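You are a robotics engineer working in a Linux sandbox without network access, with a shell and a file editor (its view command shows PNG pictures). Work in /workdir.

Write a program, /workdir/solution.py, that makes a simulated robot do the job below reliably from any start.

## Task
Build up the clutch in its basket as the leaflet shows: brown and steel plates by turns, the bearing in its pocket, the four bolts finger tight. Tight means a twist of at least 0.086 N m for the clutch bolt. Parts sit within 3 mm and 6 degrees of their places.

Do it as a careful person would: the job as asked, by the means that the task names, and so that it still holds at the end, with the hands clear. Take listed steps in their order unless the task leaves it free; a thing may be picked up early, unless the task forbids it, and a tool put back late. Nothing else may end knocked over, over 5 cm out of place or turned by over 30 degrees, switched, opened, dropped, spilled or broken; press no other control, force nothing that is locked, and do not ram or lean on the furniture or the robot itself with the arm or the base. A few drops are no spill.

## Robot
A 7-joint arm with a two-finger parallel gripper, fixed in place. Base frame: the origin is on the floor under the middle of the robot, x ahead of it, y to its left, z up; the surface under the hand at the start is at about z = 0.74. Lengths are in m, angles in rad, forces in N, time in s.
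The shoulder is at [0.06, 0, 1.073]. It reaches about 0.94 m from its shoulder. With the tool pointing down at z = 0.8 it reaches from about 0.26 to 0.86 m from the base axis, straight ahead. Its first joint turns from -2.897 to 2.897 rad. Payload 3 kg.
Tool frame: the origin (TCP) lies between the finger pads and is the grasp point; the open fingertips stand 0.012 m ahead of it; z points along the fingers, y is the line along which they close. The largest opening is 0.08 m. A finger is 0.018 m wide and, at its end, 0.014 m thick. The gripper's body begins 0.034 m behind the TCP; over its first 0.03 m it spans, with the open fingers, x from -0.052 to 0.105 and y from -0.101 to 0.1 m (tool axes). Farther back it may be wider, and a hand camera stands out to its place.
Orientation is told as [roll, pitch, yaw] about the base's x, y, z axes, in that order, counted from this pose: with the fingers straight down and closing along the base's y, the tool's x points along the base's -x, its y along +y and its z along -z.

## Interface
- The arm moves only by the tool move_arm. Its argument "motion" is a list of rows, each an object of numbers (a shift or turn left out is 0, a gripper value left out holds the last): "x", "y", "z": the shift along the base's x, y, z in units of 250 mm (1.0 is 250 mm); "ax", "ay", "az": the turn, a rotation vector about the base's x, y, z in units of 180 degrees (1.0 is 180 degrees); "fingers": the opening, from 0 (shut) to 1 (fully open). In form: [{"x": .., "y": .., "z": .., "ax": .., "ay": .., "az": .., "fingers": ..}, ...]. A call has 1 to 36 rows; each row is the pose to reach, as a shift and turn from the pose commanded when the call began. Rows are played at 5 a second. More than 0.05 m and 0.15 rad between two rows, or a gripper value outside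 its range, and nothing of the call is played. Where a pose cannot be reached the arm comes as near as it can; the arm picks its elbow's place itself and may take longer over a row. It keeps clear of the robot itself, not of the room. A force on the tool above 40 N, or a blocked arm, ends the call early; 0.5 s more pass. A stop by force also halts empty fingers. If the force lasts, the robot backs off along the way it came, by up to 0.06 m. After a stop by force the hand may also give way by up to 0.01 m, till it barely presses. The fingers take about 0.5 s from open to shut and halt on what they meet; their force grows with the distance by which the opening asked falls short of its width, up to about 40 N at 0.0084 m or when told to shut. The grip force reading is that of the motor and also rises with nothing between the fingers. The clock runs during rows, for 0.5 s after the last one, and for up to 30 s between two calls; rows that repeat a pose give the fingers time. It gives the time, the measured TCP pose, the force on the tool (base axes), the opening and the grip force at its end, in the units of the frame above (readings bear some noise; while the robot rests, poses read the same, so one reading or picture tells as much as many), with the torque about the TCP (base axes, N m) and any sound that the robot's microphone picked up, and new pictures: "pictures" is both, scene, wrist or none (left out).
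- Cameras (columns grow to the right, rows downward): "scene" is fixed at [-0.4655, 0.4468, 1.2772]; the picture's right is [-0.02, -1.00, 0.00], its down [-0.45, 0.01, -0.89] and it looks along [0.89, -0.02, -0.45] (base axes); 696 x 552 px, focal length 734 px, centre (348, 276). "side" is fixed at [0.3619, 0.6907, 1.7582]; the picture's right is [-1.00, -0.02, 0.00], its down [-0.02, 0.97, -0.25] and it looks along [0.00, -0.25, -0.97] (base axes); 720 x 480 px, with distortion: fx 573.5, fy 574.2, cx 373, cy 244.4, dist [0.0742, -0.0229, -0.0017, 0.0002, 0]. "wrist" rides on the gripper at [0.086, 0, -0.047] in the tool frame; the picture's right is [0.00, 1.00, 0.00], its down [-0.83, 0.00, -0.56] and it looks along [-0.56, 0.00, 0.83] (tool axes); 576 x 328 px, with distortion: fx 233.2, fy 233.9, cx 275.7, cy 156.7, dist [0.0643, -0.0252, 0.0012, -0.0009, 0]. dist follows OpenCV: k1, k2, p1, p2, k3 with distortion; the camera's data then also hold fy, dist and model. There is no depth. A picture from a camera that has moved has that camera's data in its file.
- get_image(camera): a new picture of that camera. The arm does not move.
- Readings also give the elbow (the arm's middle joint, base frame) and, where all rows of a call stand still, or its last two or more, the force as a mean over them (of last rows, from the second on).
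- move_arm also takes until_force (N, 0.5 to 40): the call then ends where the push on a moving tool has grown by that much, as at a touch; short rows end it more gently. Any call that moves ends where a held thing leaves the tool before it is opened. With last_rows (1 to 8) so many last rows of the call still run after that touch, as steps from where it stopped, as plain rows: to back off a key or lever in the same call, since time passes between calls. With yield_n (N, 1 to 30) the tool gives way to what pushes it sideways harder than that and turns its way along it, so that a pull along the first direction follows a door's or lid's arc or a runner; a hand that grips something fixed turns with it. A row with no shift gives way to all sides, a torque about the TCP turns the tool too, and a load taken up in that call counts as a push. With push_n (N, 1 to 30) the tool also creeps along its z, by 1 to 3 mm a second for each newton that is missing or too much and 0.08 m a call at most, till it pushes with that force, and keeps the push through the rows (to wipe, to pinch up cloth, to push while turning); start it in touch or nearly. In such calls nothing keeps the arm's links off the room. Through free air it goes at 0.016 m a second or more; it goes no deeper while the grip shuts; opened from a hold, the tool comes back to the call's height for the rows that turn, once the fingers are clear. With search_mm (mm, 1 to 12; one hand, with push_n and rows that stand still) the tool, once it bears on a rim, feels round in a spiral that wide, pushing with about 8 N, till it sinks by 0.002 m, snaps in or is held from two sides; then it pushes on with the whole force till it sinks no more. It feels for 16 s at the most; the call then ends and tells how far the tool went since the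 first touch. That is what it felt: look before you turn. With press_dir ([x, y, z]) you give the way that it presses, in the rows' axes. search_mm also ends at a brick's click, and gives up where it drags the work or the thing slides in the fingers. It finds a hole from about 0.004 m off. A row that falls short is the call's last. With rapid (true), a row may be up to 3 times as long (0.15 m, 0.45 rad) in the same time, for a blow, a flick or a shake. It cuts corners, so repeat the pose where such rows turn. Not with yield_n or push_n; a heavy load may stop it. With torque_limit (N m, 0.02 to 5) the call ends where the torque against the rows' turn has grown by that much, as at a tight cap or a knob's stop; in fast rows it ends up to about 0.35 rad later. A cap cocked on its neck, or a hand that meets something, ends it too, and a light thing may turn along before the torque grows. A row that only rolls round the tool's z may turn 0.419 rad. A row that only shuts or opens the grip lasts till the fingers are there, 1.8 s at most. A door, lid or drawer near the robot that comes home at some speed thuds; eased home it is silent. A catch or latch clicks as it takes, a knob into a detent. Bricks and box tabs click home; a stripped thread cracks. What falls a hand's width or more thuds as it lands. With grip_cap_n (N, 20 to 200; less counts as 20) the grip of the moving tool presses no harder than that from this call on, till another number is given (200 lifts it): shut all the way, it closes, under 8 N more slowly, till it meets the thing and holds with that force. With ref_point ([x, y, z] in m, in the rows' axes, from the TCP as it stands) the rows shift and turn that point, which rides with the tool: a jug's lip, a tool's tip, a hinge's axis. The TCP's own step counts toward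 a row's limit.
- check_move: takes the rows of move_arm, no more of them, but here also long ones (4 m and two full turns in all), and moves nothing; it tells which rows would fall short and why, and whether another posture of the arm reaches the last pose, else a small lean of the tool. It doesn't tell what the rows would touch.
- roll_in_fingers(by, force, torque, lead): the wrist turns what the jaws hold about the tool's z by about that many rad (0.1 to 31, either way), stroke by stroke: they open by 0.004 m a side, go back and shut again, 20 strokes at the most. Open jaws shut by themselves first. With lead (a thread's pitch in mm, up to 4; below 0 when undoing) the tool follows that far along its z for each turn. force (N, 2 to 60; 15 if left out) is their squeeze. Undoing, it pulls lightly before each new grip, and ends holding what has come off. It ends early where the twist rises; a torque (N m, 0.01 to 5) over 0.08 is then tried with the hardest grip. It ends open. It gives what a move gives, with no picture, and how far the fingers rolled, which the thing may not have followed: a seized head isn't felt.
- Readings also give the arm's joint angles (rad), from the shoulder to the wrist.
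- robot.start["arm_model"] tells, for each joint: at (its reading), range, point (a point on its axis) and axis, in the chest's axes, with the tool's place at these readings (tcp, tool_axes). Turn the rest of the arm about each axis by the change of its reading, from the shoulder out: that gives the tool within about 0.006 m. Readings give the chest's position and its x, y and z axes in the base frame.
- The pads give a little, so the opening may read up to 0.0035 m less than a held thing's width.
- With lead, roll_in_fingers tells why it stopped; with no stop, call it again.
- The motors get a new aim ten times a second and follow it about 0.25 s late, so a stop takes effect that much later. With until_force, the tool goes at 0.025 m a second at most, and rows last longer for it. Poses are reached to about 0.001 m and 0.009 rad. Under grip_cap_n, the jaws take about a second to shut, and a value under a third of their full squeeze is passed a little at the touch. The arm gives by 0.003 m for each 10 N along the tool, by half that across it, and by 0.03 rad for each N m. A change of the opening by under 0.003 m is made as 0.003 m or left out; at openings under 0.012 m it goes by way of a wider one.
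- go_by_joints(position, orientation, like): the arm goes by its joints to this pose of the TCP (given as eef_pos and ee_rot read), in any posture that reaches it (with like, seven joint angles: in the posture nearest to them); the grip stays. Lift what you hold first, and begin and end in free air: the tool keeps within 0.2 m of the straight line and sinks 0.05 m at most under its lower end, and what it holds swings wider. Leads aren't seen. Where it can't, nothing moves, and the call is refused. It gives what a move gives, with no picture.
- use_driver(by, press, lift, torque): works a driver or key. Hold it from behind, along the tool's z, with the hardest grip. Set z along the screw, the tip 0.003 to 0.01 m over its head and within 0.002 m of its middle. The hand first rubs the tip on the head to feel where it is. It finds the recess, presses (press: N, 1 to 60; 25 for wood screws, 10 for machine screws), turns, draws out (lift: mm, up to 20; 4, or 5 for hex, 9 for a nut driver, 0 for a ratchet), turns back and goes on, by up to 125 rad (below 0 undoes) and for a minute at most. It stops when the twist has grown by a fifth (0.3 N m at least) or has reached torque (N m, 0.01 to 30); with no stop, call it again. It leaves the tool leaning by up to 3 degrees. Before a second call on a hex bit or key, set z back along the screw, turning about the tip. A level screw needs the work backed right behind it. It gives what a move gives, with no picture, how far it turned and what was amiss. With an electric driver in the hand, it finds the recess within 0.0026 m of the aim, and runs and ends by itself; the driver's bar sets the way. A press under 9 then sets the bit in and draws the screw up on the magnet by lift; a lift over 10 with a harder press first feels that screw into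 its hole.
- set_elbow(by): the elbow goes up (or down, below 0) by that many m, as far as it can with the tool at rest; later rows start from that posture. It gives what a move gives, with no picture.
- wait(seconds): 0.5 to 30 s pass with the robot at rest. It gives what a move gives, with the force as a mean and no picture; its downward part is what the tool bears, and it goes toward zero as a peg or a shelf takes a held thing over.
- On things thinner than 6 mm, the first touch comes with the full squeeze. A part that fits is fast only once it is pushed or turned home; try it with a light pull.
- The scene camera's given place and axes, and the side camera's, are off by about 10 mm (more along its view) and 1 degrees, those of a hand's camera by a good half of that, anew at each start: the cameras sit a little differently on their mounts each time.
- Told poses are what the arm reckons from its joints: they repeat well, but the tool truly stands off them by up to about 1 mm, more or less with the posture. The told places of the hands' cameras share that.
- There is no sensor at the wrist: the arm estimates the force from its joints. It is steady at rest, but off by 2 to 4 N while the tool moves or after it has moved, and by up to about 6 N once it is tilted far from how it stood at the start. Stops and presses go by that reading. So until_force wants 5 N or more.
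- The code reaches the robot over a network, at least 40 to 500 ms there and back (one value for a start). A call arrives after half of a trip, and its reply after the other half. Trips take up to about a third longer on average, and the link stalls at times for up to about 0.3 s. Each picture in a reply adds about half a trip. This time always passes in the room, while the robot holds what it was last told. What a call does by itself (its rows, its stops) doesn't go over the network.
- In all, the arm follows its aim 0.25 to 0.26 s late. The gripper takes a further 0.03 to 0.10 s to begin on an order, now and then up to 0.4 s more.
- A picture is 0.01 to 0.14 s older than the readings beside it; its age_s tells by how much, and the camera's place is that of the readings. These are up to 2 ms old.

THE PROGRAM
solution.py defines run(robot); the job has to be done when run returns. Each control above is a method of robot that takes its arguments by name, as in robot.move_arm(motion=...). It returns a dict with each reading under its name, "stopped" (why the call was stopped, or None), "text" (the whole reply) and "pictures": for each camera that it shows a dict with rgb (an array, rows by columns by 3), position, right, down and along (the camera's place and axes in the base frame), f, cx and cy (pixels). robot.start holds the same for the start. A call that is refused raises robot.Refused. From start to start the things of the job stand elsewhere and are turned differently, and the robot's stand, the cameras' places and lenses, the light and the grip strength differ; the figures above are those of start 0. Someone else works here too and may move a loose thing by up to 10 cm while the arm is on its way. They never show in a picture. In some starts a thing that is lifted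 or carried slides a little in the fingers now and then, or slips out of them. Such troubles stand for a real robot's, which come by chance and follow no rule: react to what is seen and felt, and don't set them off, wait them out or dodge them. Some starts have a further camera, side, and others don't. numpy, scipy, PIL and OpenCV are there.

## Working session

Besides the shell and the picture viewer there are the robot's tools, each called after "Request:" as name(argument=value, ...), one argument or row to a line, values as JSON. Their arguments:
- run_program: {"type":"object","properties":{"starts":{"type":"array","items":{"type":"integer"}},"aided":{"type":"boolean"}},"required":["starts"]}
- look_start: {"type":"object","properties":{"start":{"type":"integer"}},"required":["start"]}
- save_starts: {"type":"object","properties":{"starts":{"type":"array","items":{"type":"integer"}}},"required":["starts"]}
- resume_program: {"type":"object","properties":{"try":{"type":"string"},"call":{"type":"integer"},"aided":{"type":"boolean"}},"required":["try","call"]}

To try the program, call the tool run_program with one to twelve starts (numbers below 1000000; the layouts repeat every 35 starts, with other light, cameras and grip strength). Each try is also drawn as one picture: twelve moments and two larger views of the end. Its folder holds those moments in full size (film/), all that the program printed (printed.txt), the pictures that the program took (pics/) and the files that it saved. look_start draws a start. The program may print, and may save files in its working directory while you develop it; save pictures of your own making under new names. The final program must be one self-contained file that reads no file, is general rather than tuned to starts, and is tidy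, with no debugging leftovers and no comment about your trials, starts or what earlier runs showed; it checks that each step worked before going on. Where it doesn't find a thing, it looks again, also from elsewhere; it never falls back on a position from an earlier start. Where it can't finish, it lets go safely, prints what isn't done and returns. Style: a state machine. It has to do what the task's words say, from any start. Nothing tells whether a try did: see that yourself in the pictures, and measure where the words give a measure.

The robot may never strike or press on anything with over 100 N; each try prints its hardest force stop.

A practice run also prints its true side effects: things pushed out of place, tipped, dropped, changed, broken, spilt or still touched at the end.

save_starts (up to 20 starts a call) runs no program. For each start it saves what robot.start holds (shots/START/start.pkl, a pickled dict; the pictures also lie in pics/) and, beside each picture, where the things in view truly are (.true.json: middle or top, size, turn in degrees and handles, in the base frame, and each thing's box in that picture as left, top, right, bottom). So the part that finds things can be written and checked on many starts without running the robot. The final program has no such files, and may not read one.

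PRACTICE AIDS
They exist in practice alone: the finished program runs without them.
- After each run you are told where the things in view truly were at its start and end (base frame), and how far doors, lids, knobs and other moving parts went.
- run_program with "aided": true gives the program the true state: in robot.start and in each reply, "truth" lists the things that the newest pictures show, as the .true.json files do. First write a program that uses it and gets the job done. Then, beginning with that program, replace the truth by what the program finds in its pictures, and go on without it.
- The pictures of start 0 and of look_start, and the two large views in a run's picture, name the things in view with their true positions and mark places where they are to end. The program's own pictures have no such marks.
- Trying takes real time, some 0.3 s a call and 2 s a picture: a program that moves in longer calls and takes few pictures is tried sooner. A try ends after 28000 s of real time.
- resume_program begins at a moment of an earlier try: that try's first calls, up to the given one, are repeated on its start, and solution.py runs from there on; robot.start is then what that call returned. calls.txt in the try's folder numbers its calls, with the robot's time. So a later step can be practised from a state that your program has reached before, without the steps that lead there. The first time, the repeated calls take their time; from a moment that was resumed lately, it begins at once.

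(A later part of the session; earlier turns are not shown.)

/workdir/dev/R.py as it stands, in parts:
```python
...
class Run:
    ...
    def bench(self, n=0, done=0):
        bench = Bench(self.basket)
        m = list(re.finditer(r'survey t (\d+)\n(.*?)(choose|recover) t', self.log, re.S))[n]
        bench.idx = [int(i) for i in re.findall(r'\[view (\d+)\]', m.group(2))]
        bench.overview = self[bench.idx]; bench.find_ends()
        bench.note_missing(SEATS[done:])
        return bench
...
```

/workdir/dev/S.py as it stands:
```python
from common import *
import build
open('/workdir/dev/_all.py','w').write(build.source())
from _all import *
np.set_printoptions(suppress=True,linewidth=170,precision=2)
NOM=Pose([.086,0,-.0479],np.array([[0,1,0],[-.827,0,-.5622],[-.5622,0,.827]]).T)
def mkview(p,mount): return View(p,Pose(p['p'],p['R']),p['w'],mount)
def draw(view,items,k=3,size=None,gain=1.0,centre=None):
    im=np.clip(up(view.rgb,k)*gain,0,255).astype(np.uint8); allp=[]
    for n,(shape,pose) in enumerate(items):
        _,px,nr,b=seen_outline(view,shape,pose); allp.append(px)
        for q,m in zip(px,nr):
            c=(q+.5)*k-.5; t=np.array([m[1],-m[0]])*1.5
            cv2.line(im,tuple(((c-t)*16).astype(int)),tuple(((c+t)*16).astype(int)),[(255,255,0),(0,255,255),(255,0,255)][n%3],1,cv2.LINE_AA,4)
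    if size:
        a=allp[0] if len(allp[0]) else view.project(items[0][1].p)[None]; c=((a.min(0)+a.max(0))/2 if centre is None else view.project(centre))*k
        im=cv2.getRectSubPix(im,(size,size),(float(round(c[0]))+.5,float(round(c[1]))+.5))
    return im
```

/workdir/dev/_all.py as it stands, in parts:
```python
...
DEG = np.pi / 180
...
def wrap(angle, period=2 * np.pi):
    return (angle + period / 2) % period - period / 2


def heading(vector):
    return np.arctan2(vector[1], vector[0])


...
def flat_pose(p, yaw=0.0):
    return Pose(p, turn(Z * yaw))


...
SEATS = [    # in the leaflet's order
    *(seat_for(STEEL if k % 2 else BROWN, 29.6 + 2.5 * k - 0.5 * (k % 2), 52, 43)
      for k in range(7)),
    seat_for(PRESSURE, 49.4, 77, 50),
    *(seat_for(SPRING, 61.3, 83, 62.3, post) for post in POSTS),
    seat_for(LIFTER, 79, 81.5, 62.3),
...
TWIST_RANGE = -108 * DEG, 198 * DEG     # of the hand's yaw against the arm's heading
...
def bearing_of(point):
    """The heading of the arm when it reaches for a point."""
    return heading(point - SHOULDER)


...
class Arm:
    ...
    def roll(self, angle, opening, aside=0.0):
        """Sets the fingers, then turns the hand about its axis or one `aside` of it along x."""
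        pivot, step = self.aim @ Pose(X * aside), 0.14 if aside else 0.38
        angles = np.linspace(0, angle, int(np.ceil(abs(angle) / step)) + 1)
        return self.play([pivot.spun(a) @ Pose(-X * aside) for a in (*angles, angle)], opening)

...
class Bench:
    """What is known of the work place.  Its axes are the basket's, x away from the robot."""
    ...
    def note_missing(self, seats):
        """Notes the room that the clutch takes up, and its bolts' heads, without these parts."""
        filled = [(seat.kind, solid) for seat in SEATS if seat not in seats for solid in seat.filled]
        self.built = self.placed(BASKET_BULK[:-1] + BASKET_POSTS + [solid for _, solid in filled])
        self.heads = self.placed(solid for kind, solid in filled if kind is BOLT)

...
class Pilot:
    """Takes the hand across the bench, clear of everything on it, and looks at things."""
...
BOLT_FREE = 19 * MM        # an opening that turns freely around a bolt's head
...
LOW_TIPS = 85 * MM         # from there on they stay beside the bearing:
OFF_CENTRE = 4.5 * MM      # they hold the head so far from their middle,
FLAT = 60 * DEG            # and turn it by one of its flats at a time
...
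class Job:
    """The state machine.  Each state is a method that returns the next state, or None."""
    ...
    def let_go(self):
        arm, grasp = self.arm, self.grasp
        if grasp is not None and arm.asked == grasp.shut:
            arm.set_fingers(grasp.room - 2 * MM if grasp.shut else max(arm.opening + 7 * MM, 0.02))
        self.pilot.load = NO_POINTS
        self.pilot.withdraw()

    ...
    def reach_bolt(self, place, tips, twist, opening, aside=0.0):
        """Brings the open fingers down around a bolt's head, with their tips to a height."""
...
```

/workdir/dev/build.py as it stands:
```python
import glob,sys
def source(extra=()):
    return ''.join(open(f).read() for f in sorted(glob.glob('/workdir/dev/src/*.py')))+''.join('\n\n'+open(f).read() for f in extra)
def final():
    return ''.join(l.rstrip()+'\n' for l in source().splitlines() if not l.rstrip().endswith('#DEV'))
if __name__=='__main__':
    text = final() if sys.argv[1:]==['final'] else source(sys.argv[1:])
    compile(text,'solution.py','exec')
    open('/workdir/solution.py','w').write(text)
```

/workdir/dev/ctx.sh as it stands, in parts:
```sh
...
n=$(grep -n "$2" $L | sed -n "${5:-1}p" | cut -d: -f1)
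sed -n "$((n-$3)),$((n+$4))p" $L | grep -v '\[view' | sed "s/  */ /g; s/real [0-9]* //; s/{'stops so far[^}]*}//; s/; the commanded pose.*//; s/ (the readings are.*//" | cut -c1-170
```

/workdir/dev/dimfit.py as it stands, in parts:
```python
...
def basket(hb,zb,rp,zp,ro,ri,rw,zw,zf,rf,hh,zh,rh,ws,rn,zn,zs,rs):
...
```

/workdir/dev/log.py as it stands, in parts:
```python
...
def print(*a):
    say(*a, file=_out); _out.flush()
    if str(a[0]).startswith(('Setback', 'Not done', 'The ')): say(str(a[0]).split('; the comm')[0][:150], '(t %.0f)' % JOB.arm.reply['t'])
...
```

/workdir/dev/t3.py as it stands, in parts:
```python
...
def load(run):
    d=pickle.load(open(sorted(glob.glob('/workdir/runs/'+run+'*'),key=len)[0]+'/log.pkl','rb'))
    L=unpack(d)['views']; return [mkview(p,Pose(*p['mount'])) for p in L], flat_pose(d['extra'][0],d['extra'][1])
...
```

Request:
run_program(
  starts=[144,140],
  aided=true,
)

```text
start 144: the program ran to its end; ended at 1944 s after 968 calls; force stops 0; side effects: none; picture: runs/046_start144/film.png
truly, at the start (base frame, m): friction plate middle [0.257, 0.37, 0.752], turned -40.0 degrees; steel plate middle [0.396, 0.216, 0.751], turned -47.0 degrees; friction plate middle [0.09, 0.535, 0.752], turned -45.0 degrees; steel plate middle [0.494, 0.305, 0.751], turned -45.0 degrees; friction plate middle [0.191, 0.63, 0.752], turned -45.0 degrees; steel plate middle [0.581, 0.437, 0.747], turned -40.0 degrees; friction plate middle [0.278, 0.723, 0.752], turned -45.0 degrees; pressure plate middle [0.368, 0.647, 0.749], turned -38.0 degrees; clutch spring middle [0.431, 0.575, 0.752], turned 155.0 degrees; clutch spring middle [0.138, 0.376, 0.752], turned 95.0 degrees; clutch spring middle [0.273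, 0.542, 0.752], turned 146.0 degrees; clutch spring middle [0.465, 0.547, 0.752], turned -93.0 degrees; lifter plate middle [0.153, 0.447, 0.753], turned -51.0 degrees; release bearing middle [0.353, 0.294, 0.745], turned 134.0 degrees; clutch bolt middle [0.369, 0.394, 0.748], turned 0.0 degrees; clutch bolt middle [0.413, 0.338, 0.748], turned -76.0 degrees
truly, at the end (base frame, m): friction plate middle [0.351, 0.482, 0.767], turned 45.0 degrees; steel plate middle [0.351, 0.482, 0.77], turned -45.0 degrees; friction plate middle [0.351, 0.482, 0.772], turned -45.0 degrees; steel plate middle [0.35, 0.481, 0.775], turned -45.0 degrees; friction plate middle [0.35, 0.481, 0.777], turned -45.0 degrees; steel plate middle [0.35, 0.481, 0.78], turned 0.0 degrees; friction plate middle [0.349, 0.481, 0.782], turned -45.0 degrees; pressure plate middle [0.349, 0.481, 0.793], turned -45.0 degrees; clutch spring middle [0.375, 0.482, 0.801], turned 157.0 degrees; clutch spring middle [0.324, 0.482, 0.801], turned 139.0 degrees; clutch spring middle [0.35, 0.507, 0.801], turned 147.0 degrees; clutch spring middle [0.35, 0.456, 0.801], turned -82.0 degrees; lifter plate middle [0.349, 0.481, 0.816], turned 45.0 degrees; release bearing middle [0.349, 0.482, 0.82], turned 127.0 degrees; clutch bolt middle [0.35, 0.457, 0.818], turned -79.0 degrees; clutch bolt middle [0.35, 0.507, 0.818], turned -19.0 degrees
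Setback: the arm was stopped on its way: stopped in row 8: the held thing left the tool (t 1453)
The clutch is built up and its bolts are tight. (t 1944)

start 140: the program ran to its end; ended at 2082 s after 987 calls; force stops 0; side effects: none; picture: runs/046_start140/film.png
truly, at the start (base frame, m): friction plate middle [0.325, 0.377, 0.752], turned -45.0 degrees; steel plate middle [0.464, 0.203, 0.751], turned -41.0 degrees; friction plate middle [0.161, 0.535, 0.752], turned -45.0 degrees; steel plate middle [0.553, 0.299, 0.751], turned -46.0 degrees; friction plate middle [0.255, 0.629, 0.752], turned -45.0 degrees; steel plate middle [0.67, 0.412, 0.748], turned -46.0 degrees; friction plate middle [0.349, 0.723, 0.752], turned -45.0 degrees; pressure plate middle [0.473, 0.595, 0.749], turned -126.0 degrees; clutch spring middle [0.325, 0.541, 0.752], turned -136.0 degrees; clutch spring middle [0.421, 0.668, 0.752], turned -20.0 degrees; clutch spring middle [0.338, 0.598, 0.752], turned 101.0 degrees; clutch spring middle [0.269, 0.527, 0.752], turned 157.0 degrees; lifter plate middle [0.225, 0.413, 0.749], turned -45.0 degrees; release bearing middle [0.409, 0.32, 0.745], turned -154.0 degrees; clutch bolt middle [0.436, 0.364, 0.748], turned -98.0 degrees; clutch bolt middle [0.455, 0.4, 0.748], turned 32.0 degrees
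truly, at the end (base frame, m): friction plate middle [0.421, 0.481, 0.767], turned 45.0 degrees; steel plate middle [0.421, 0.481, 0.77], turned -45.0 degrees; friction plate middle [0.42, 0.482, 0.772], turned -45.0 degrees; steel plate middle [0.421, 0.482, 0.775], turned -45.0 degrees; friction plate middle [0.421, 0.481, 0.777], turned -45.0 degrees; steel plate middle [0.421, 0.481, 0.78], turned 134.0 degrees; friction plate middle [0.421, 0.482, 0.782], turned 0.0 degrees; pressure plate middle [0.421, 0.482, 0.793], turned 135.0 degrees; clutch spring middle [0.42, 0.506, 0.801], turned -135.0 degrees; clutch spring middle [0.445, 0.482, 0.801], turned -35.0 degrees; clutch spring middle [0.421, 0.457, 0.801], turned 103.0 degrees; clutch spring middle [0.396, 0.481, 0.801], turned 143.0 degrees; lifter plate middle [0.42, 0.482, 0.816], turned 45.0 degrees; release bearing middle [0.42, 0.482, 0.82], turned -152.0 degrees; clutch bolt middle [0.421, 0.507, 0.818], turned -94.0 degrees; clutch bolt middle [0.421, 0.457, 0.818], turned -41.0 degrees
Setback: the spring is not under the hand (t 638)
The clutch is built up and its bolts are tight. (t 2082)
```

```bash
cd /workdir/dev; for r in 046_start144 046_start140; do echo $r; grep -E '^ *tighten w|^tighten t|^run_down t|^check_bearing|seated' ../runs/$r/log.txt | sed 's/  */ /g' | tail -130 | awk '/tighten w/{printf "%s ", $3; next} {print ""; printf "%s | ", $0}' | cut -c1-260; echo; done; awk '/^tighten t/{n++} n==1' ../runs/046_start144/log.txt | sed 's/  */ /g; s/real [0-9]* //' | grep -E 'tighten w|n1[01]' | cut -c1-150 | head -50
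```

```text
046_start144

run_down t 791 | 11.4 11.4 11.4 11.4 11.4 11.4 
 seated q 0.61 n 42 off [ 0.27 0.21 0.03 -0.04 0.34 0. ] | 
check_bearing t 909 | 
 seated q 0.79 n 80 off [ 0.33 -0.78 1.34 -0.48 -0.03 0. ] | 
run_down t 1018 | 11.4 11.4 11.4 11.4 11.4 11.4 
 seated q 0.58 n 42 off [ 0.18 0.11 0.09 -0.03 0.41 -0. ] | 
check_bearing t 1146 | 
 seated q 0.79 n 80 off [ 0.23 -0.64 0.58 -0.31 0.07 0. ] | 
run_down t 1257 | 11.4 11.4 11.4 11.4 11.4 11.4 
 seated q 0.70 n 42 off [ 0.13 0.07 0.93 -0.36 0.07 -0. ] | 
check_bearing t 1375 | 
 seated q 0.75 n 80 off [-0.15 0.17 0.09 0.08 -0.36 -0. ] | 
run_down t 1600 | 11.4 11.4 11.4 11.4 11.4 11.4 
 seated q 0.72 n 42 off [-0.17 -0.07 0.1 -0.28 0.03 -0. ] | 
check_bearing t 1721 | 
 seated q 0.78 n 80 off [-0.09 0.02 0.05 0.05 -0.4 0. ] | 
tighten t 1724 | 11.4 11.4 11.4 11.4 11.4 11.4 11.1 11.1 11.1 11.1 11.1 11.1 11.1 11.1 11.1 11.2 11.3 12.0 12.3 
tighten t 1774 | 11.4 11.4 11.4 11.4 11.4 11.4 11.1 11.1 11.1 11.1 11.1 11.1 11.1 11.1 11.1 11.1 11.3 12.0 12.5 
tighten t 1824 | 11.4 11.4 11.4 11.4 11.4 11.4 11.4 11.4 11.4 11.4 11.4 11.4 11.1 11.1 11.1 11.1 11.1 11.1 11.1 11.1 11.3 12.1 12.5 
tighten t 1883 | 11.3 11.2 11.1 11.1 11.1 11.1 11.1 11.1 11.1 11.1 11.1 11.1 11.1 11.1 11.1 11.1 11.1 11.1 11.1 11.2 11.4 12.3 
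tighten t 1938 | 
check_bearing t 1938 | 
 seated q 0.75 n 80 off [-0.44 -0.07 0.17 0.2 -0.87 -0. ] | 

046_start140

 seated q 0.70 n 80 off [-0.21 -1.07 0.74 -0.01 0.21 0. ] | 
run_down t 1426 | 12.2 10.9 11.2 10.9 10.9 10.9 
 seated q 0.74 n 44 off [ 0.26 0.02 0.87 -0.36 -0.24 -0. ] | 
check_bearing t 1547 | 
 seated q 0.75 n 80 off [-0.03 -0.74 0.11 -0.12 -0.42 0. ] | 
run_down t 1684 | 12.5 12.5 12.2 12.2 12.2 12.2 
 seated q 0.64 n 44 off [-0.01 0.16 0.92 -0.17 -0.03 -0. ] | 
check_bearing t 1801 | 
 seated q 0.75 n 80 off [ 0.54 -0.04 1.8 0.19 -0.26 0. ] | 
tighten t 1804 | 10.9 10.9 10.9 10.9 10.9 10.9 10.9 10.9 10.9 10.9 10.9 10.9 10.9 10.9 10.9 10.9 10.9 10.9 10.9 10.9 10.9 10.9 10.9 10.9 10.9 11.9 12.2 
tighten t 1880 | 10.9 10.9 10.9 10.9 10.9 10.9 10.9 10.9 10.9 10.9 10.9 10.9 10.9 10.9 10.9 10.9 10.9 10.9 10.9 11.2 12.2 
tighten t 1938 | 10.9 10.9 10.9 10.9 10.9 10.9 10.9 10.9 10.9 10.9 10.9 10.9 10.9 10.9 10.9 10.9 10.9 10.9 10.9 10.9 10.9 10.9 11.6 12.2 
tighten t 2002 | 12.2 12.2 12.2 12.2 12.2 12.2 12.2 12.2 12.2 12.2 12.2 12.2 12.2 12.2 11.9 11.9 10.9 10.9 10.9 10.9 10.9 10.9 10.9 10.9 10.9 10.9 10.9 10.9 11.2 12.2 
tighten t 2075 | 
check_bearing t 2075 | 
 seated q 0.72 n 80 off [-0.51 0.11 0.28 -0.14 -0.26 -0. ] | 

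 tighten w 11.4 torque 0.05 F [-2.0, 1.9, -1.0] off [ 0.32 0.14 18.28]
 tighten w 11.4 torque -0.01 F [-1.9, 0.4, 1.4] off [ 0.37 0.23 18.18]
 tighten w 11.4 torque 0.05 F [-1.3, -1.3, -0.2] off [ 0.53 0.25 18.17]
 tighten w 11.4 torque 0.25 F [-0.7, 2.0, 1.8] off [ 0.31 0.29 18.07]
 tighten w 11.4 torque 0.11 F [1.6, 0.5, 0.1] off [ 0.48 0.39 18.17]
 tighten w 11.4 torque 0.02 F [1.6, 0.1, -0.3] off [ 0.36 -0.14 17.97]
 [t 1744.3 n10 p [349.4 510.9 836. ] err [ 0.8 0.1 -0.4 3.2 -1.6 -2. ] F [0.3, 0.6, -1.5, 0.09] w 19.4 g 0 ]
 tighten w 11.1 torque 0.1 F [0.6, 0.1, 0.9] off [ 0.13 -0.09 18.45]
 tighten w 11.1 torque 0.04 F [-2.0, 1.4, 0.3] off [ 0.13 0.03 18.48]
 tighten w 11.1 torque -0.04 F [-0.8, 0.1, -1.0] off [ 0.23 -0.02 18.59]
 tighten w 11.1 torque 0.12 F [-2.9, -0.9, -0.2] off [ 0.23 -0.06 18.69]
 tighten w 11.1 torque 0.21 F [-2.2, -1.1, -0.9] off [ 0.06 -0.03 18.49]
 tighten w 11.1 torque 0.06 F [-1.3, 0.1, 0.8] off [ 0.21 -0.13 18.68]
 [t 1757.1 n10 p [348.8 510.7 836.7] err [ 0.2 -0.1 0.3 -0.1 -5.8 0. ] F [0.5, -0.5, 0.3, 0.19] w 19.1 g 0 ]
 tighten w 11.1 torque 0.23 F [-2.0, 0.0, -0.1] off [ 0.04 -0.15 18.98]
 tighten w 11.1 torque 0.1 F [-1.2, -0.6, 0.5] off [-0.14 -0.11 18.98]
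 tighten w 11.1 torque 0.09 F [-2.0, 1.6, 0.9] off [ 0.04 -0.25 18.78]
 tighten w 11.2 torque -0.05 F [-2.0, -0.3, 1.3] off [-0.25 -0. 18.88]
 tighten w 11.3 torque 0.23 F [-2.5, 1.3, 2.3] off [-0.15 -0.24 18.78]
 tighten w 12.0 torque 0.12 F [-1.5, -1.3, -1.6] off [ 0.28 0.08 18.68]
 [t 1769.7 n10 p [349.1 510.7 836.2] err [ 0.5 -0.1 -0.2 -0.2 -3.6 -4. ] F [2.9, 0.6, -0.3, 0.14] w 18.9 g 0 ]
 tighten w 12.3 torque 0.1 F [-0.1, -2.1, 0.2] off [ 0.14 -0.09 18.68]
```

```bash
cd /workdir/dev; grep -l -i "torque" *.py | tr '\n' ' '; ls ../runs | tr '\n' ' ' | cut -c1-2500; cat > z9.py <<'EOF'
from R import *
r = Run('046_start144')
t = r.L[-1]['truth']; t = t if isinstance(t, list) else sum((list(v) for v in t.values()), [])
for x in t:
    if 'bolt' in x['name']: print(x)
EOF
python3 z9.py; ls ../runs/046_start144; cat ../runs/046_start144/printed.txt | tail -5
```

```text
_all.py e12.py keep_028.py log.py x5.py x6.py x7.py 003_start0 004_start0 005_start1 005_start3 006_start0 007_start0 008_start0 009_start0 010_start0 011_start0 012_start0 013_start0 014_start0 015_start0 016_start0 017_start0 018_start12 018_start15 019_start1 019_start18 019_start24 019_start27 019_start3 019_start33 019_start4 019_start9 020_start3 021_start3 022_start3 023_start0 023_start1 023_start12 023_start3 023_start4 023_start9 024_start3 025_start3 026_start36 026_start39 026_start44 026_start47 026_start53 026_start59 026_start62 026_start68 027_start36 027_start39 027_start44 027_start47 027_start53 027_start59 027_start62 027_start68 028_start70 028_start72 028_start73 028_start75 028_start76 028_start77 028_start78 028_start80 028_start81 028_start83 028_start84 028_start85 029_start16 029_start17 029_start19 029_start20 029_start21 029_start22 029_start23 029_start25 029_start26 029_start28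 029_start29 029_start30 030_start16 030_start17 030_start26 030_start31 030_start32 030_start34 031_start17 031_start31 031_start34 032_start22 033_start16 033_start17 033_start19 033_start20 033_start21 033_start22 033_start23 033_start25 034_start23 035_start23 036_start23 037_start23 038_start100 038_start101 038_start102 038_start104 038_start107 038_start110 038_start111 038_start112 038_start93 038_start96 038_start98 038_start99 039_start113 039_start114 039_start115 039_start116 039_start117 039_start118 039_start119 039_start120 039_start121 039_start122 039_start123 039_start136 040_start116 041_start117 042_start120 043_start0 043_start3 044_start0 044_start3 045_start140 045_start141 045_start143 045_start144 045_start159 045_start160 045_start161 045_start162 045_start164 045_start165 045_start167 045_start173 046_start140 046_start144 
{'name': 'clutch bolt', 'centre': [0.35, 0.457, 0.818], 'size': [0.015, 0.015, 0.023], 'yaw': -79.0, 'tilt': 0, 'foot_top_z': [0.807, 0.83]}
{'name': 'clutch bolt', 'centre': [0.35, 0.507, 0.818], 'size': [0.015, 0.015, 0.023], 'yaw': -19.0, 'tilt': 0, 'foot_top_z': [0.807, 0.83]}
calls.txt
film
film.png
log.pkl
log.txt
pics
printed.txt
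solution.py
Setback: the arm was stopped on its way: stopped in row 8: the held thing left the tool (t 1453)
The clutch is built up and its bolts are tight. (t 1944)
```

```bash
cd /workdir/dev; cat x5.py x6.py x7.py | cut -c1-220; for r in 015_start0 016_start0 017_start0; do echo == $r; tail -25 ../runs/$r/printed.txt | cut -c1-200; done
```

```text
def lying(centre, a):
    axis = level(a) * np.cos(10 * DEG) - Z * np.sin(10 * DEG)
    R = np.c_[np.cross(level(a + np.pi / 2), axis), level(a + np.pi / 2), axis]
    return Pose(np.array(centre) + axis * 0.001, R)
def setup(robot):
    r = robot.move_arm(motion=[dict()] * 2, pictures='wrist')
    robot.start.update(r)
    arm = Arm(robot)
    basket = flat_pose([0.42042135, 0.48207813, 0.7402019], 0.7861142289260558)
    arm.mount = Pose([0.0830988, 0.0027186, -0.05256349], [[-0.00899493, -0.83185103, -0.55492607], [0.99994579, -0.00457206, -0.00935471], [0.00524457, -0.55498014, 0.83184707]])
    return arm, basket
def show(r):
    print({k: v for k, v in r.items() if k not in KEYS or k in ('stopped', 't', 'eef_pos', 'ft_force', 'ft_torque', 'gripper_width', 'joint angles', 'elbow')})
def grab(arm, bolt, flip, lean=0):
    a = heading(bolt.axis)
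    p = bolt(Z * 0.0075); p[2] = 0.7402 + 0.012 + 0.0015 + 0.009 * abs(np.sin(lean))
    g = Pose(p, hand_turn(a + np.pi * flip, lean))
    g.p += unit((bolt(Z * 0.0075) - g(Z * 0.006)) * [1, 1, 0]) * apart(bolt(Z * 0.0075), g(Z * 0.006))
    travel(arm, g.shifted(Z * 0.02), 0.84, 0.022)
    arm.settle_at(g.shifted(Z * 0.02))
    arm.move(arm.aim.shifted(-Z * 0.02), 0.004, rest=2, until_force=8)
    arm.view()
    arm.set_fingers(0)
    hold = arm.pose.inverse() @ bolt
    arm.move(arm.aim.shifted(Z * 0.03), 0.01, rest=3)
    return hold
def run(robot):
    arm, basket = setup(robot)
    sh = bolt_shape()
    try:
        c = np.array([0.535, 0.526, 0.747]); views = []
        for tw, lean in ((0, 0), (70, 0.2)):
            travel(arm, camera_pose(arm, c, 0.19, tw * DEG, lean), 0.88); views.append(arm.view())
        f = max([fit_shape(views, sh, lying(c, a), spread(2, 1, 3, 15), colour=Colours.black) for a in np.arange(12) * np.pi / 6], key=lambda f: f.quality)
        bolt = f.pose; bolt = lying(bolt.p - bolt.axis * 0.001, heading(bolt.axis)); print(bolt.p, bolt.axis, f.quality)
        hold = grab(arm, bolt, 1)
        in_hand(arm, sh, hold, colour=Colours.black)
        there = lying(basket([-0.09, 0.13, 0.0072]), basket.yaw - np.pi / 2 + 0.9)
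        travel(arm, (there @ hold.inverse()).shifted(Z * 0.01), 0.86)
        arm.move(arm.aim.shifted(-Z * 0.0095), 0.004, rest=2, until_force=8)
        arm.set_fingers(0.024)
        arm.move(arm.aim.shifted(Z * 0.05), rest=1)
        views = []
        for tw, lean in ((0, 0), (90, 0.2)):
            travel(arm, camera_pose(arm, there.p, 0.15, tw * DEG, lean), 0.83); views.append(arm.view())
        f = fit_shape(views, sh, there, spread(2, 1, 3, 15), colour=Colours.black)
        print('bolt', f.pose.step_from(there) * 1e3, f.pose.axis, f.quality)
        hold = grab(arm, f.pose, 1, -12 * DEG)
        in_hand(arm, sh, hold, colour=Colours.black)
        yaw = bearing_of(basket.p) + 90 * DEG
        travel(arm, Pose(basket(Z * 0.15), hand_turn(yaw)), 0.88)
        go(arm, Pose(basket(Z * 0.15), hand_turn(yaw, 88 * DEG)))
        show(arm.reply)
        print('axis', (arm.pose @ hold).axis)
        in_hand(arm, sh, hold, colour=Colours.black)
        goal = arm.aim.shifted(basket(Z * 0.103) - (arm.aim @ hold)(Z * BOLT_TIP) + Z * BOLT_TIP)
        assert arm.opening > 0.008
        arm.move(goal, rest=3); arm.settle_at(goal)
        arm.view()
        arm.move(arm.aim.shifted(-Z * 0.012), 0.003, rest=2, until_force=8)
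        arm.view()
        arm.set_fingers(0.024)
        arm.view()
        arm.move(arm.aim.shifted(Z * 0.05), rest=1)
        go(arm, camera_pose(arm, basket(Z * 0.09), 0.14, 90 * DEG, 0)); arm.view()
    finally:
        dump((basket.p, basket.yaw, arm.mount.p, arm.mount.R))
def bolt_height(arm, basket, k):
    v = arm.view(); sh = bolt_shape()
    f = max((fit_shape([v], sh, basket @ flat_pose(POSTS[k] + Z * z), spread(.2, 1, .3, .1), (3, 2, 1.5)) for z in np.arange(0.078, 0.093, 0.001)), key=lambda f: f.quality)
    print('bolt height', (basket.inverse() @ f.pose).p * 1e3, f.quality, 'tips at', (arm.pose.p[2] - 0.012 - basket.p[2]) * 1e3)
def run(robot):
    arm, basket = setup(robot)
    sh = bolt_shape()
    try:
        for a in (135, 45):
            g = Pose(basket(Z * (0.085 + 0.0105 - 0.0035 + 0.012)), hand_turn(basket.yaw + a * DEG))
            arm.move(g.shifted(Z * 0.008), rest=2); arm.set_fingers(0.024)
            arm.settle_at(g.shifted(Z * 0.008))
            arm.move(arm.aim.shifted(-Z * 0.008), 0.004, rest=2, until_force=8)
            arm.set_fingers(0)
            if a == 135:
                arm.set_fingers(0.024); arm.view()
        hold = Pose([0, 0, arm.pose.p[2] - basket.p[2] - 0.085], hand_turn(0))
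        arm.move(arm.aim.shifted(Z * 0.02), 0.01, rest=3)
        goal = arm.aim.shifted(basket(POSTS[0] + Z * (POST_TOP + 0.012)) - (arm.aim @ hold)(Z * BOLT_TIP))
        arm.move(goal, rest=3)
        hold = in_hand(arm, sh, hold, spread(1.5, 0.2, 1, 0.1), colour=Colours.black)
        goal = arm.aim.shifted(basket(POSTS[0] + Z * (POST_TOP + 0.004)) - (arm.aim @ hold)(Z * BOLT_TIP))
        arm.move(goal, rest=3); arm.settle_at(goal)
        print('off by', arm.pose.step_from(goal) * 1e3)
        arm.move(arm.aim.shifted(-Z * 0.013), 0.002, rest=2, until_force=7)
        print('tip at', basket.inverse()((arm.pose @ hold)(Z * BOLT_TIP)) * 1e3)
        arm.view()
        arm.set_fingers(0.021)
        bolt_height(arm, basket, 0)
        arm.move(Pose(basket(POSTS[0] + Z * (0.092 + 0.012)), arm.aim.R), rest=3)
        bolt_height(arm, basket, 0)
        arm.move(Pose(basket(POSTS[0] + Z * (0.0905 + 0.012)), arm.aim.R), rest=3)
        for k in range(6):
            r = arm.call('roll_in_fingers', by=9.4, lead=1.0, force=15, torque=0.12); show(r)
            bolt_height(arm, basket, 0)
            if r['stopped'] or r['fingers rolled'] < 9: print(r['text']); break
    finally:
        dump((basket.p, basket.yaw, arm.mount.p, arm.mount.R))
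def yaws(robot):
    r = robot.move_arm(motion=[{}], pictures='wrist')
    return [(t['yaw'], t['foot_top_z']) for t in r['truth'] if ('bolt' in t['name'] or 'lifter' in t['name']) and t['centre'][2] > 0.8]
def profile(robot, arm, n):
    arm.set_fingers(0); arm.move(arm.aim, rest=2)
    for k in range(n):
        v = []
        for j in range(10):
            arm.move(arm.aim.spun(3 * DEG), rest=1); v.append(arm.reply['ft_torque'][2])
            if arm.reply.get('sound') or 'crack' in arm.reply['text']: print(arm.reply['text'])
        print('>', round(arm.pose.yaw / DEG, 1), np.round([np.mean(v), np.std(v)], 3) * 1e3, round(arm.opening * 1e3, 1), yaws(robot), arm.reply['ft_force'])
    arm.set_fingers(0.02)
def run(robot):
    arm, basket = setup(robot)
    try:
        for k in range(3):
            home = Pose(basket(POSTS[0] + Z * (0.0862 + 0.012)), hand_turn(basket.yaw + (45 + 66) * DEG))
            arm.move(home, rest=3); arm.settle_at(home)
            profile(robot, arm, 6)
            bolt_height(arm, basket, 0)
    finally:
        dump((basket.p, basket.yaw, arm.mount.p, arm.mount.R))
== 015_start0
== 016_start0
== 017_start0
```

```bash
cd /workdir/dev; awk '$2>1722 && $2<1730' ../runs/046_start144/calls.txt; python3 - <<'EOF'
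import pickle
d = pickle.load(open('/workdir/runs/046_start144/log.pkl','rb'))['extra']
open('/workdir/dev/torque.py','w').write('''
def run(robot):
    global JOB
    r = robot.wait(seconds=0.5); r['pictures'] = robot.get_image(camera='wrist')['pictures']
    class R:
        start = r
        def __getattr__(self, k): return getattr(robot, k)
    JOB = job = Job(R()); arm = job.arm
    job.bench = Bench(flat_pose(%r, %r)); job.bench.note_missing([]); job.pilot = Pilot(arm, job.bench)
    for seat in SEATS[-4:]:
        place, middle = seat.place, np.mean(TWIST_RANGE)
        head = job.bench.basket(place)
        outward = heading(head - job.bench.basket.p) - bearing_of(head)
        twist = middle + wrap(outward - middle, np.pi)
        aside = OFF_CENTRE * np.cos(twist - outward)
        job.reach_bolt(place, LOW_TIPS, twist + FLAT / 2, BOLT_FREE, aside)
        rows = []
        for k in range(5):
            for j in range(20):
                arm.roll(3 * DEG, 0, aside)
                rows.append((arm.opening * 1e3, arm.reply['ft_torque'][2]))
            arm.roll(-FLAT, BOLT_FREE, aside)
        job.let_go()
        print('ROWS', rows)
''' % (list(map(float, d[0])), float(d[1])))
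EOF
python3 build.py log.py torque.py
```

```text
844 1723.6 s move_arm
845 1723.8 s get_image
846 1724.4 s check_move
847 1728.0 s move_arm
```

Request:
resume_program(
  try="046_start144",
  call=845,
  aided=true,
)

```text
start 144: the program ran to its end; ended at 2387 s after 446 calls; force stops 0; side effects: none; picture: runs/047_start144/film.png
truly, at the start (base frame, m): friction plate middle [0.257, 0.37, 0.752], turned -40.0 degrees; steel plate middle [0.396, 0.216, 0.751], turned -47.0 degrees; friction plate middle [0.09, 0.535, 0.752], turned -45.0 degrees; steel plate middle [0.494, 0.305, 0.751], turned -45.0 degrees; friction plate middle [0.191, 0.63, 0.752], turned -45.0 degrees; steel plate middle [0.581, 0.437, 0.747], turned -40.0 degrees; friction plate middle [0.278, 0.723, 0.752], turned -45.0 degrees; pressure plate middle [0.368, 0.647, 0.749], turned -38.0 degrees; clutch spring middle [0.431, 0.575, 0.752], turned 155.0 degrees; clutch spring middle [0.138, 0.376, 0.752], turned 95.0 degrees; clutch spring middle [0.273, 0.542, 0.752], turned 146.0 degrees; clutch spring middle [0.465, 0.547, 0.752], turned -93.0 degrees; lifter plate middle [0.153, 0.447, 0.753], turned -51.0 degrees; release bearing middle [0.353, 0.294, 0.745], turned 134.0 degrees; clutch bolt middle [0.369, 0.394, 0.748], turned 0.0 degrees; clutch bolt middle [0.413, 0.338, 0.748], turned -76.0 degrees
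truly, at the end (base frame, m): friction plate middle [0.351, 0.482, 0.767], turned 45.0 degrees; steel plate middle [0.351, 0.482, 0.77], turned -45.0 degrees; friction plate middle [0.351, 0.482, 0.772], turned -45.0 degrees; steel plate middle [0.35, 0.481, 0.775], turned -45.0 degrees; friction plate middle [0.35, 0.481, 0.777], turned -45.0 degrees; steel plate middle [0.35, 0.481, 0.78], turned 0.0 degrees; friction plate middle [0.349, 0.481, 0.782], turned -45.0 degrees; pressure plate middle [0.349, 0.481, 0.793], turned -45.0 degrees; clutch spring middle [0.375, 0.482, 0.801], turned 156.0 degrees; clutch spring middle [0.324, 0.482, 0.801], turned 139.0 degrees; clutch spring middle [0.35, 0.507, 0.801], turned 146.0 degrees; clutch spring middle [0.35, 0.456, 0.801], turned -82.0 degrees; lifter plate middle [0.349, 0.481, 0.816], turned 45.0 degrees; release bearing middle [0.349, 0.482, 0.82], turned 127.0 degrees; clutch bolt middle [0.35, 0.457, 0.818], turned -80.0 degrees; clutch bolt middle [0.35, 0.507, 0.818], turned -25.0 degrees
```

```bash
cd /workdir/dev; cat > z9.py <<'EOF'
import re, numpy as np
t = open('/workdir/runs/047_start144/log.txt').read()
allr = []
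for m in re.findall(r'ROWS (.*)', t):
    a = np.array(eval(m)); w, q = a.T
    first = np.argmax(w > w[:10].min() + 0.5)
    loose = q[:max(first - 8, 1)]
    rising = [i for i in range(first - 2, len(w) - 1) if w[i] < w.min() + 1.15 and w[min(i + 2, len(w) - 1)] > w[i] + 0.1]
    print('loose n %d mean %.3f  rising n %d mean %.3f' % (len(loose), loose.mean(), len(rising), q[rising].mean()))
    print(' w', ' '.join('%.1f' % x for x in w[first - 10:first + 14]))
    print(' q', ' '.join('%.2f' % x for x in q[first - 10:first + 14]))
    allr.append((loose, q[rising], q[first - 3:first + 3]))
for k in range(3):
    v = np.concatenate([x[k] for x in allr]); print(k, len(v), '%.3f +- %.3f' % (v.mean(), v.std() / len(v) ** .5))
EOF
python3 z9.py
```

```text
loose n 52 mean 0.093  rising n 12 mean 0.170
 w 11.1 11.2 11.2 11.2 11.2 11.3 11.3 11.3 11.4 11.6 12.0 12.1 12.3 12.3 12.5 12.6 12.6 12.6 12.5 12.5 12.3 12.2 12.0 11.7
 q 0.13 0.10 0.19 0.19 0.29 0.16 0.14 0.10 0.26 0.32 0.17 0.18 0.19 0.08 0.10 0.16 0.13 0.08 0.16 0.01 0.23 0.12 0.16 0.11
loose n 51 mean 0.105  rising n 13 mean 0.226
 w 11.1 11.1 11.1 11.2 11.2 11.2 11.3 11.3 11.2 11.4 11.7 12.1 12.3 12.3 12.5 12.6 12.6 12.6 12.6 12.5 12.3 12.2 12.0 11.4
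 q 0.21 0.07 0.14 0.17 0.13 0.13 0.15 0.02 0.33 0.28 0.32 0.07 0.12 0.08 0.19 0.11 0.18 0.10 0.06 0.15 -0.04 0.04 0.18 0.02
loose n 64 mean 0.136  rising n 10 mean 0.195
 w 11.1 11.1 11.1 11.1 11.1 11.1 11.2 11.3 11.3 11.6 12.0 12.2 12.3 12.5 12.5 12.6 12.6 12.6 12.5 12.3 12.3 12.1 12.0 11.6
 q 0.04 0.08 0.12 -0.12 0.34 0.21 0.27 0.27 0.21 0.12 0.24 0.15 0.12 0.23 0.04 0.20 0.20 0.09 0.08 0.11 -0.03 0.11 -0.02 -0.09
loose n 62 mean 0.086  rising n 6 mean 0.193
 w 11.4 11.4 11.4 11.4 11.4 11.4 11.4 11.4 11.4 11.6 12.0 12.2 12.3 12.6 12.7 12.7 12.7 12.7 12.7 12.7 12.5 12.3 12.1 12.0
 q 0.19 0.16 0.07 0.24 0.08 0.20 0.24 0.15 0.09 0.08 0.10 0.22 0.23 0.18 0.22 0.25 0.20 0.10 0.12 0.10 0.22 -0.15 0.00 -0.07
0 229 0.106 +- 0.005
1 41 0.197 +- 0.014
2 24 0.181 +- 0.017
```

```bash
cd /workdir/runs; for r in 010 011 012 013 014 015; do echo == $r; ls ${r}_start0 | tr '\n' ' '; echo; grep -l roll_in_fingers ${r}_start0/calls.txt; done; grep -h -E "^>|rolled|twist" 01[0-5]_start0/printed.txt 01[0-5]_start0/log.txt 2>/dev/null | cut -c1-420 | head -50
```

```text
== 010
calls.txt film.png log.pkl log.txt printed.txt solution.py 
== 011
calls.txt film.png log.pkl log.txt printed.txt solution.py 
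== 012
calls.txt film.png log.pkl log.txt printed.txt solution.py 
012_start0/calls.txt
== 013
calls.txt film.png log.pkl log.txt printed.txt solution.py 
013_start0/calls.txt
== 014
calls.txt film.png log.pkl log.txt printed.txt solution.py 
014_start0/calls.txt
== 015
calls.txt film.png log.pkl log.txt printed.txt solution.py 
015_start0/calls.txt
fingers rolled: 6.301
{'stopped': None, 't': 617.2, 'eef_pos': [0.4202, 0.5068, 0.8446], 'ft_force': [1.7, 1.8, 0.3], 'mean force': [1.68, 1.76, 0.19], 'ft_torque': [-0.18, 0.28, -0.05], 'gripper_width': 0.019, 'joint angles': [0.908, 0.534, 0.049, 1.948, -0.07, 0.656, -0.483], 'elbow': [0.1992, 0.1852, 1.3028], 'fingers rolled': 12.601, 'strokes': 6}
{'stopped': None, 't': 592.6, 'eef_pos': [0.4201, 0.5067, 0.8415], 'ft_force': [1.5, 0.6, -2.1], 'mean force': [1.37, 0.58, -2.04], 'ft_torque': [-0.13, 0.16, -0.03], 'gripper_width': 0.0211, 'joint angles': [0.852, 0.541, 0.106, 1.948, -0.127, 0.651, -0.536], 'elbow': [0.2072, 0.181, 1.3019], 'fingers rolled': 9.407, 'strokes': 5}
{'stopped': None, 't': 629.9, 'eef_pos': [0.4201, 0.5076, 0.8402], 'ft_force': [2.4, 0.8, -0.6], 'mean force': [2.38, 0.77, -0.7], 'ft_torque': [-0.18, 0.37, 0.0], 'gripper_width': 0.019, 'joint angles': [0.853, 0.546, 0.108, 1.941, -0.147, 0.658, -0.527], 'elbow': [0.207, 0.1821, 1.3], 'fingers rolled': 9.407, 'strokes': 5}
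{'stopped': None, 't': 667.4, 'eef_pos': [0.4203, 0.5072, 0.8388], 'ft_force': [1.3, 1.2, -1.2], 'mean force': [1.32, 1.07, -1.27], 'ft_torque': [-0.1, -0.02, -0.07], 'gripper_width': 0.019, 'joint angles': [0.855, 0.548, 0.105, 1.941, -0.136, 0.656, -0.545], 'elbow': [0.207, 0.183, 1.3], 'fingers rolled': 9.407, 'strokes': 5}
{'stopped': None, 't': 705.6, 'eef_pos': [0.42, 0.507, 0.8371], 'ft_force': [1.2, 1.2, -1.0], 'mean force': [1.17, 1.14, -0.96], 'ft_torque': [-0.17, 0.17, -0.08], 'gripper_width': 0.0192, 'joint angles': [0.852, 0.552, 0.112, 1.943, -0.168, 0.651, -0.539], 'elbow': [0.208, 0.183, 1.2989], 'fingers rolled': 9.407, 'strokes': 5}
{'stopped': 'the twist at the wrist rose to the torque asked for', 't': 720.2, 'eef_pos': [0.4202, 0.5068, 0.8368], 'ft_force': [3.6, 1.8, -0.7], 'mean force': [3.62, 1.74, -0.65], 'ft_torque': [-0.08, 0.35, 0.05], 'gripper_width': 0.019, 'joint angles': [0.775, 0.56, 0.19, 1.937, -0.227, 0.661, -0.775], 'elbow': [0.2179, 0.1758, 1.298], 'fingers rolled': 0.663, 'strokes': 2}
fingers rolled: 0.663
stopped: the twist at the wrist rose to the torque asked for
{'stopped': 'the twist at the wrist rose to the torque asked for', 't': 724.8, 'eef_pos': [0.4205, 0.5068, 0.8383], 'ft_force': [2.0, 1.2, -0.9], 'mean force': [2.01, 1.11, -0.89], 'ft_torque': [-0.22, 0.2, 0.0], 'gripper_width': 0.019, 'joint angles': [0.822, 0.548, 0.133, 1.95, -0.106, 0.641, -0.393], 'elbow': [0.212, 0.179, 1.3001], 'fingers rolled': 0.838, 'strokes': 2}
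{'stopped': 'the twist at the wrist rose to the torque asked for', 't': 743.3, 'eef_pos': [0.4208, 0.5072, 0.8383], 'ft_force': [2.0, 0.7, -1.0], 'mean force': [2.02, 0.63, -0.97], 'ft_torque': [-0.17, 0.2, -0.11], 'gripper_width': 0.02, 'joint angles': [0.956, 0.548, -0.005, 1.937, 0.005, 0.656, 0.429], 'elbow': [0.196, 0.192, 1.3001], 'fingers rolled': 1.466, 'strokes': 2}
{'stopped': 'the twist at the wrist rose to the torque asked for', 't': 774.0, 'eef_pos': [0.4209, 0.5067, 0.8381], 'ft_force': [2.1, -1.0, -0.6], 'mean force': [2.07, -1.0, -0.62], 'ft_torque': [0.12, 0.2, 0.02], 'gripper_width': 0.0187, 'joint angles': [1.148, 0.559, -0.201, 1.937, 0.169, 0.661, 1.618], 'elbow': [0.172, 0.208, 1.2978], 'fingers rolled': 2.094, 'strokes': 5}
{'stopped': None, 't': 797.0, 'eef_pos': [0.4204, 0.5061, 0.8381], 'ft_force': [1.7, -0.2, -0.5], 'mean force': [1.67, 0.07, -0.6], 'ft_torque': [-0.01, 0.38, 0.01], 'gripper_width': 0.0203, 'joint angles': [0.995, 0.545, -0.044, 1.946, 0.033, 0.648, 0.264], 'elbow': [0.191, 0.1951, 1.3001], 'fingers rolled': 3.002, 'strokes': 3}
> -68.0 [-117.   14.] 12.0 [-175.0] [3.7, 0.4, -1.6] None
> -72.1 [-20.  18.] 11.2 [-165.0] [3.6, 0.5, -0.8] None
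> -76.0 [72. 20.] 10.7 [-167.0] [2.2, 1.1, -0.7] None
> -79.9 [100.  13.] 10.7 [-171.0] [2.2, 1.5, -1.1] None
> -83.8 [-22.  17.] 10.7 [-174.0] [2.3, 1.0, -0.5] None
> -88.0 [-30.  22.] 10.7 [-178.0] [1.9, 1.5, -0.6] None
> -91.8 [-10.  10.] 10.7 [178.0] [2.0, 1.7, -0.7] None
> -95.9 [75. 10.] 10.7 [174.0] [2.5, 1.3, -1.0] None
> -99.7 [-85.  11.] 10.7 [170.0] [1.8, 0.8, -0.7] None
> -103.9 [-38.   7.] 10.7 [166.0] [2.5, 0.3, -1.0] None
> -108.0 [-15.  13.] 10.7 [162.0] [2.5, 0.4, -0.7] None
> -111.8 [32. 11.] 10.7 [158.0] [3.4, 0.7, -0.5] None
> -115.9 [30. 10.] 10.7 [154.0] [3.1, 1.1, -0.4] None
> -119.8 [20.  8.] 10.7 [150.0] [2.8, 1.2, -0.4] None
> -123.7 [47.  7.] 10.7 [146.0] [2.9, 1.3, -0.5] None
> -127.9 [112.   9.] 10.9 [143.0] [3.0, 1.9, -0.9] None
> -131.7 [-53.   9.] 10.9 [139.0] [2.5, 1.2, -1.0] None
> -135.6 [117.  11.] 10.9 [135.0] [2.4, 0.3, -0.1] None
```

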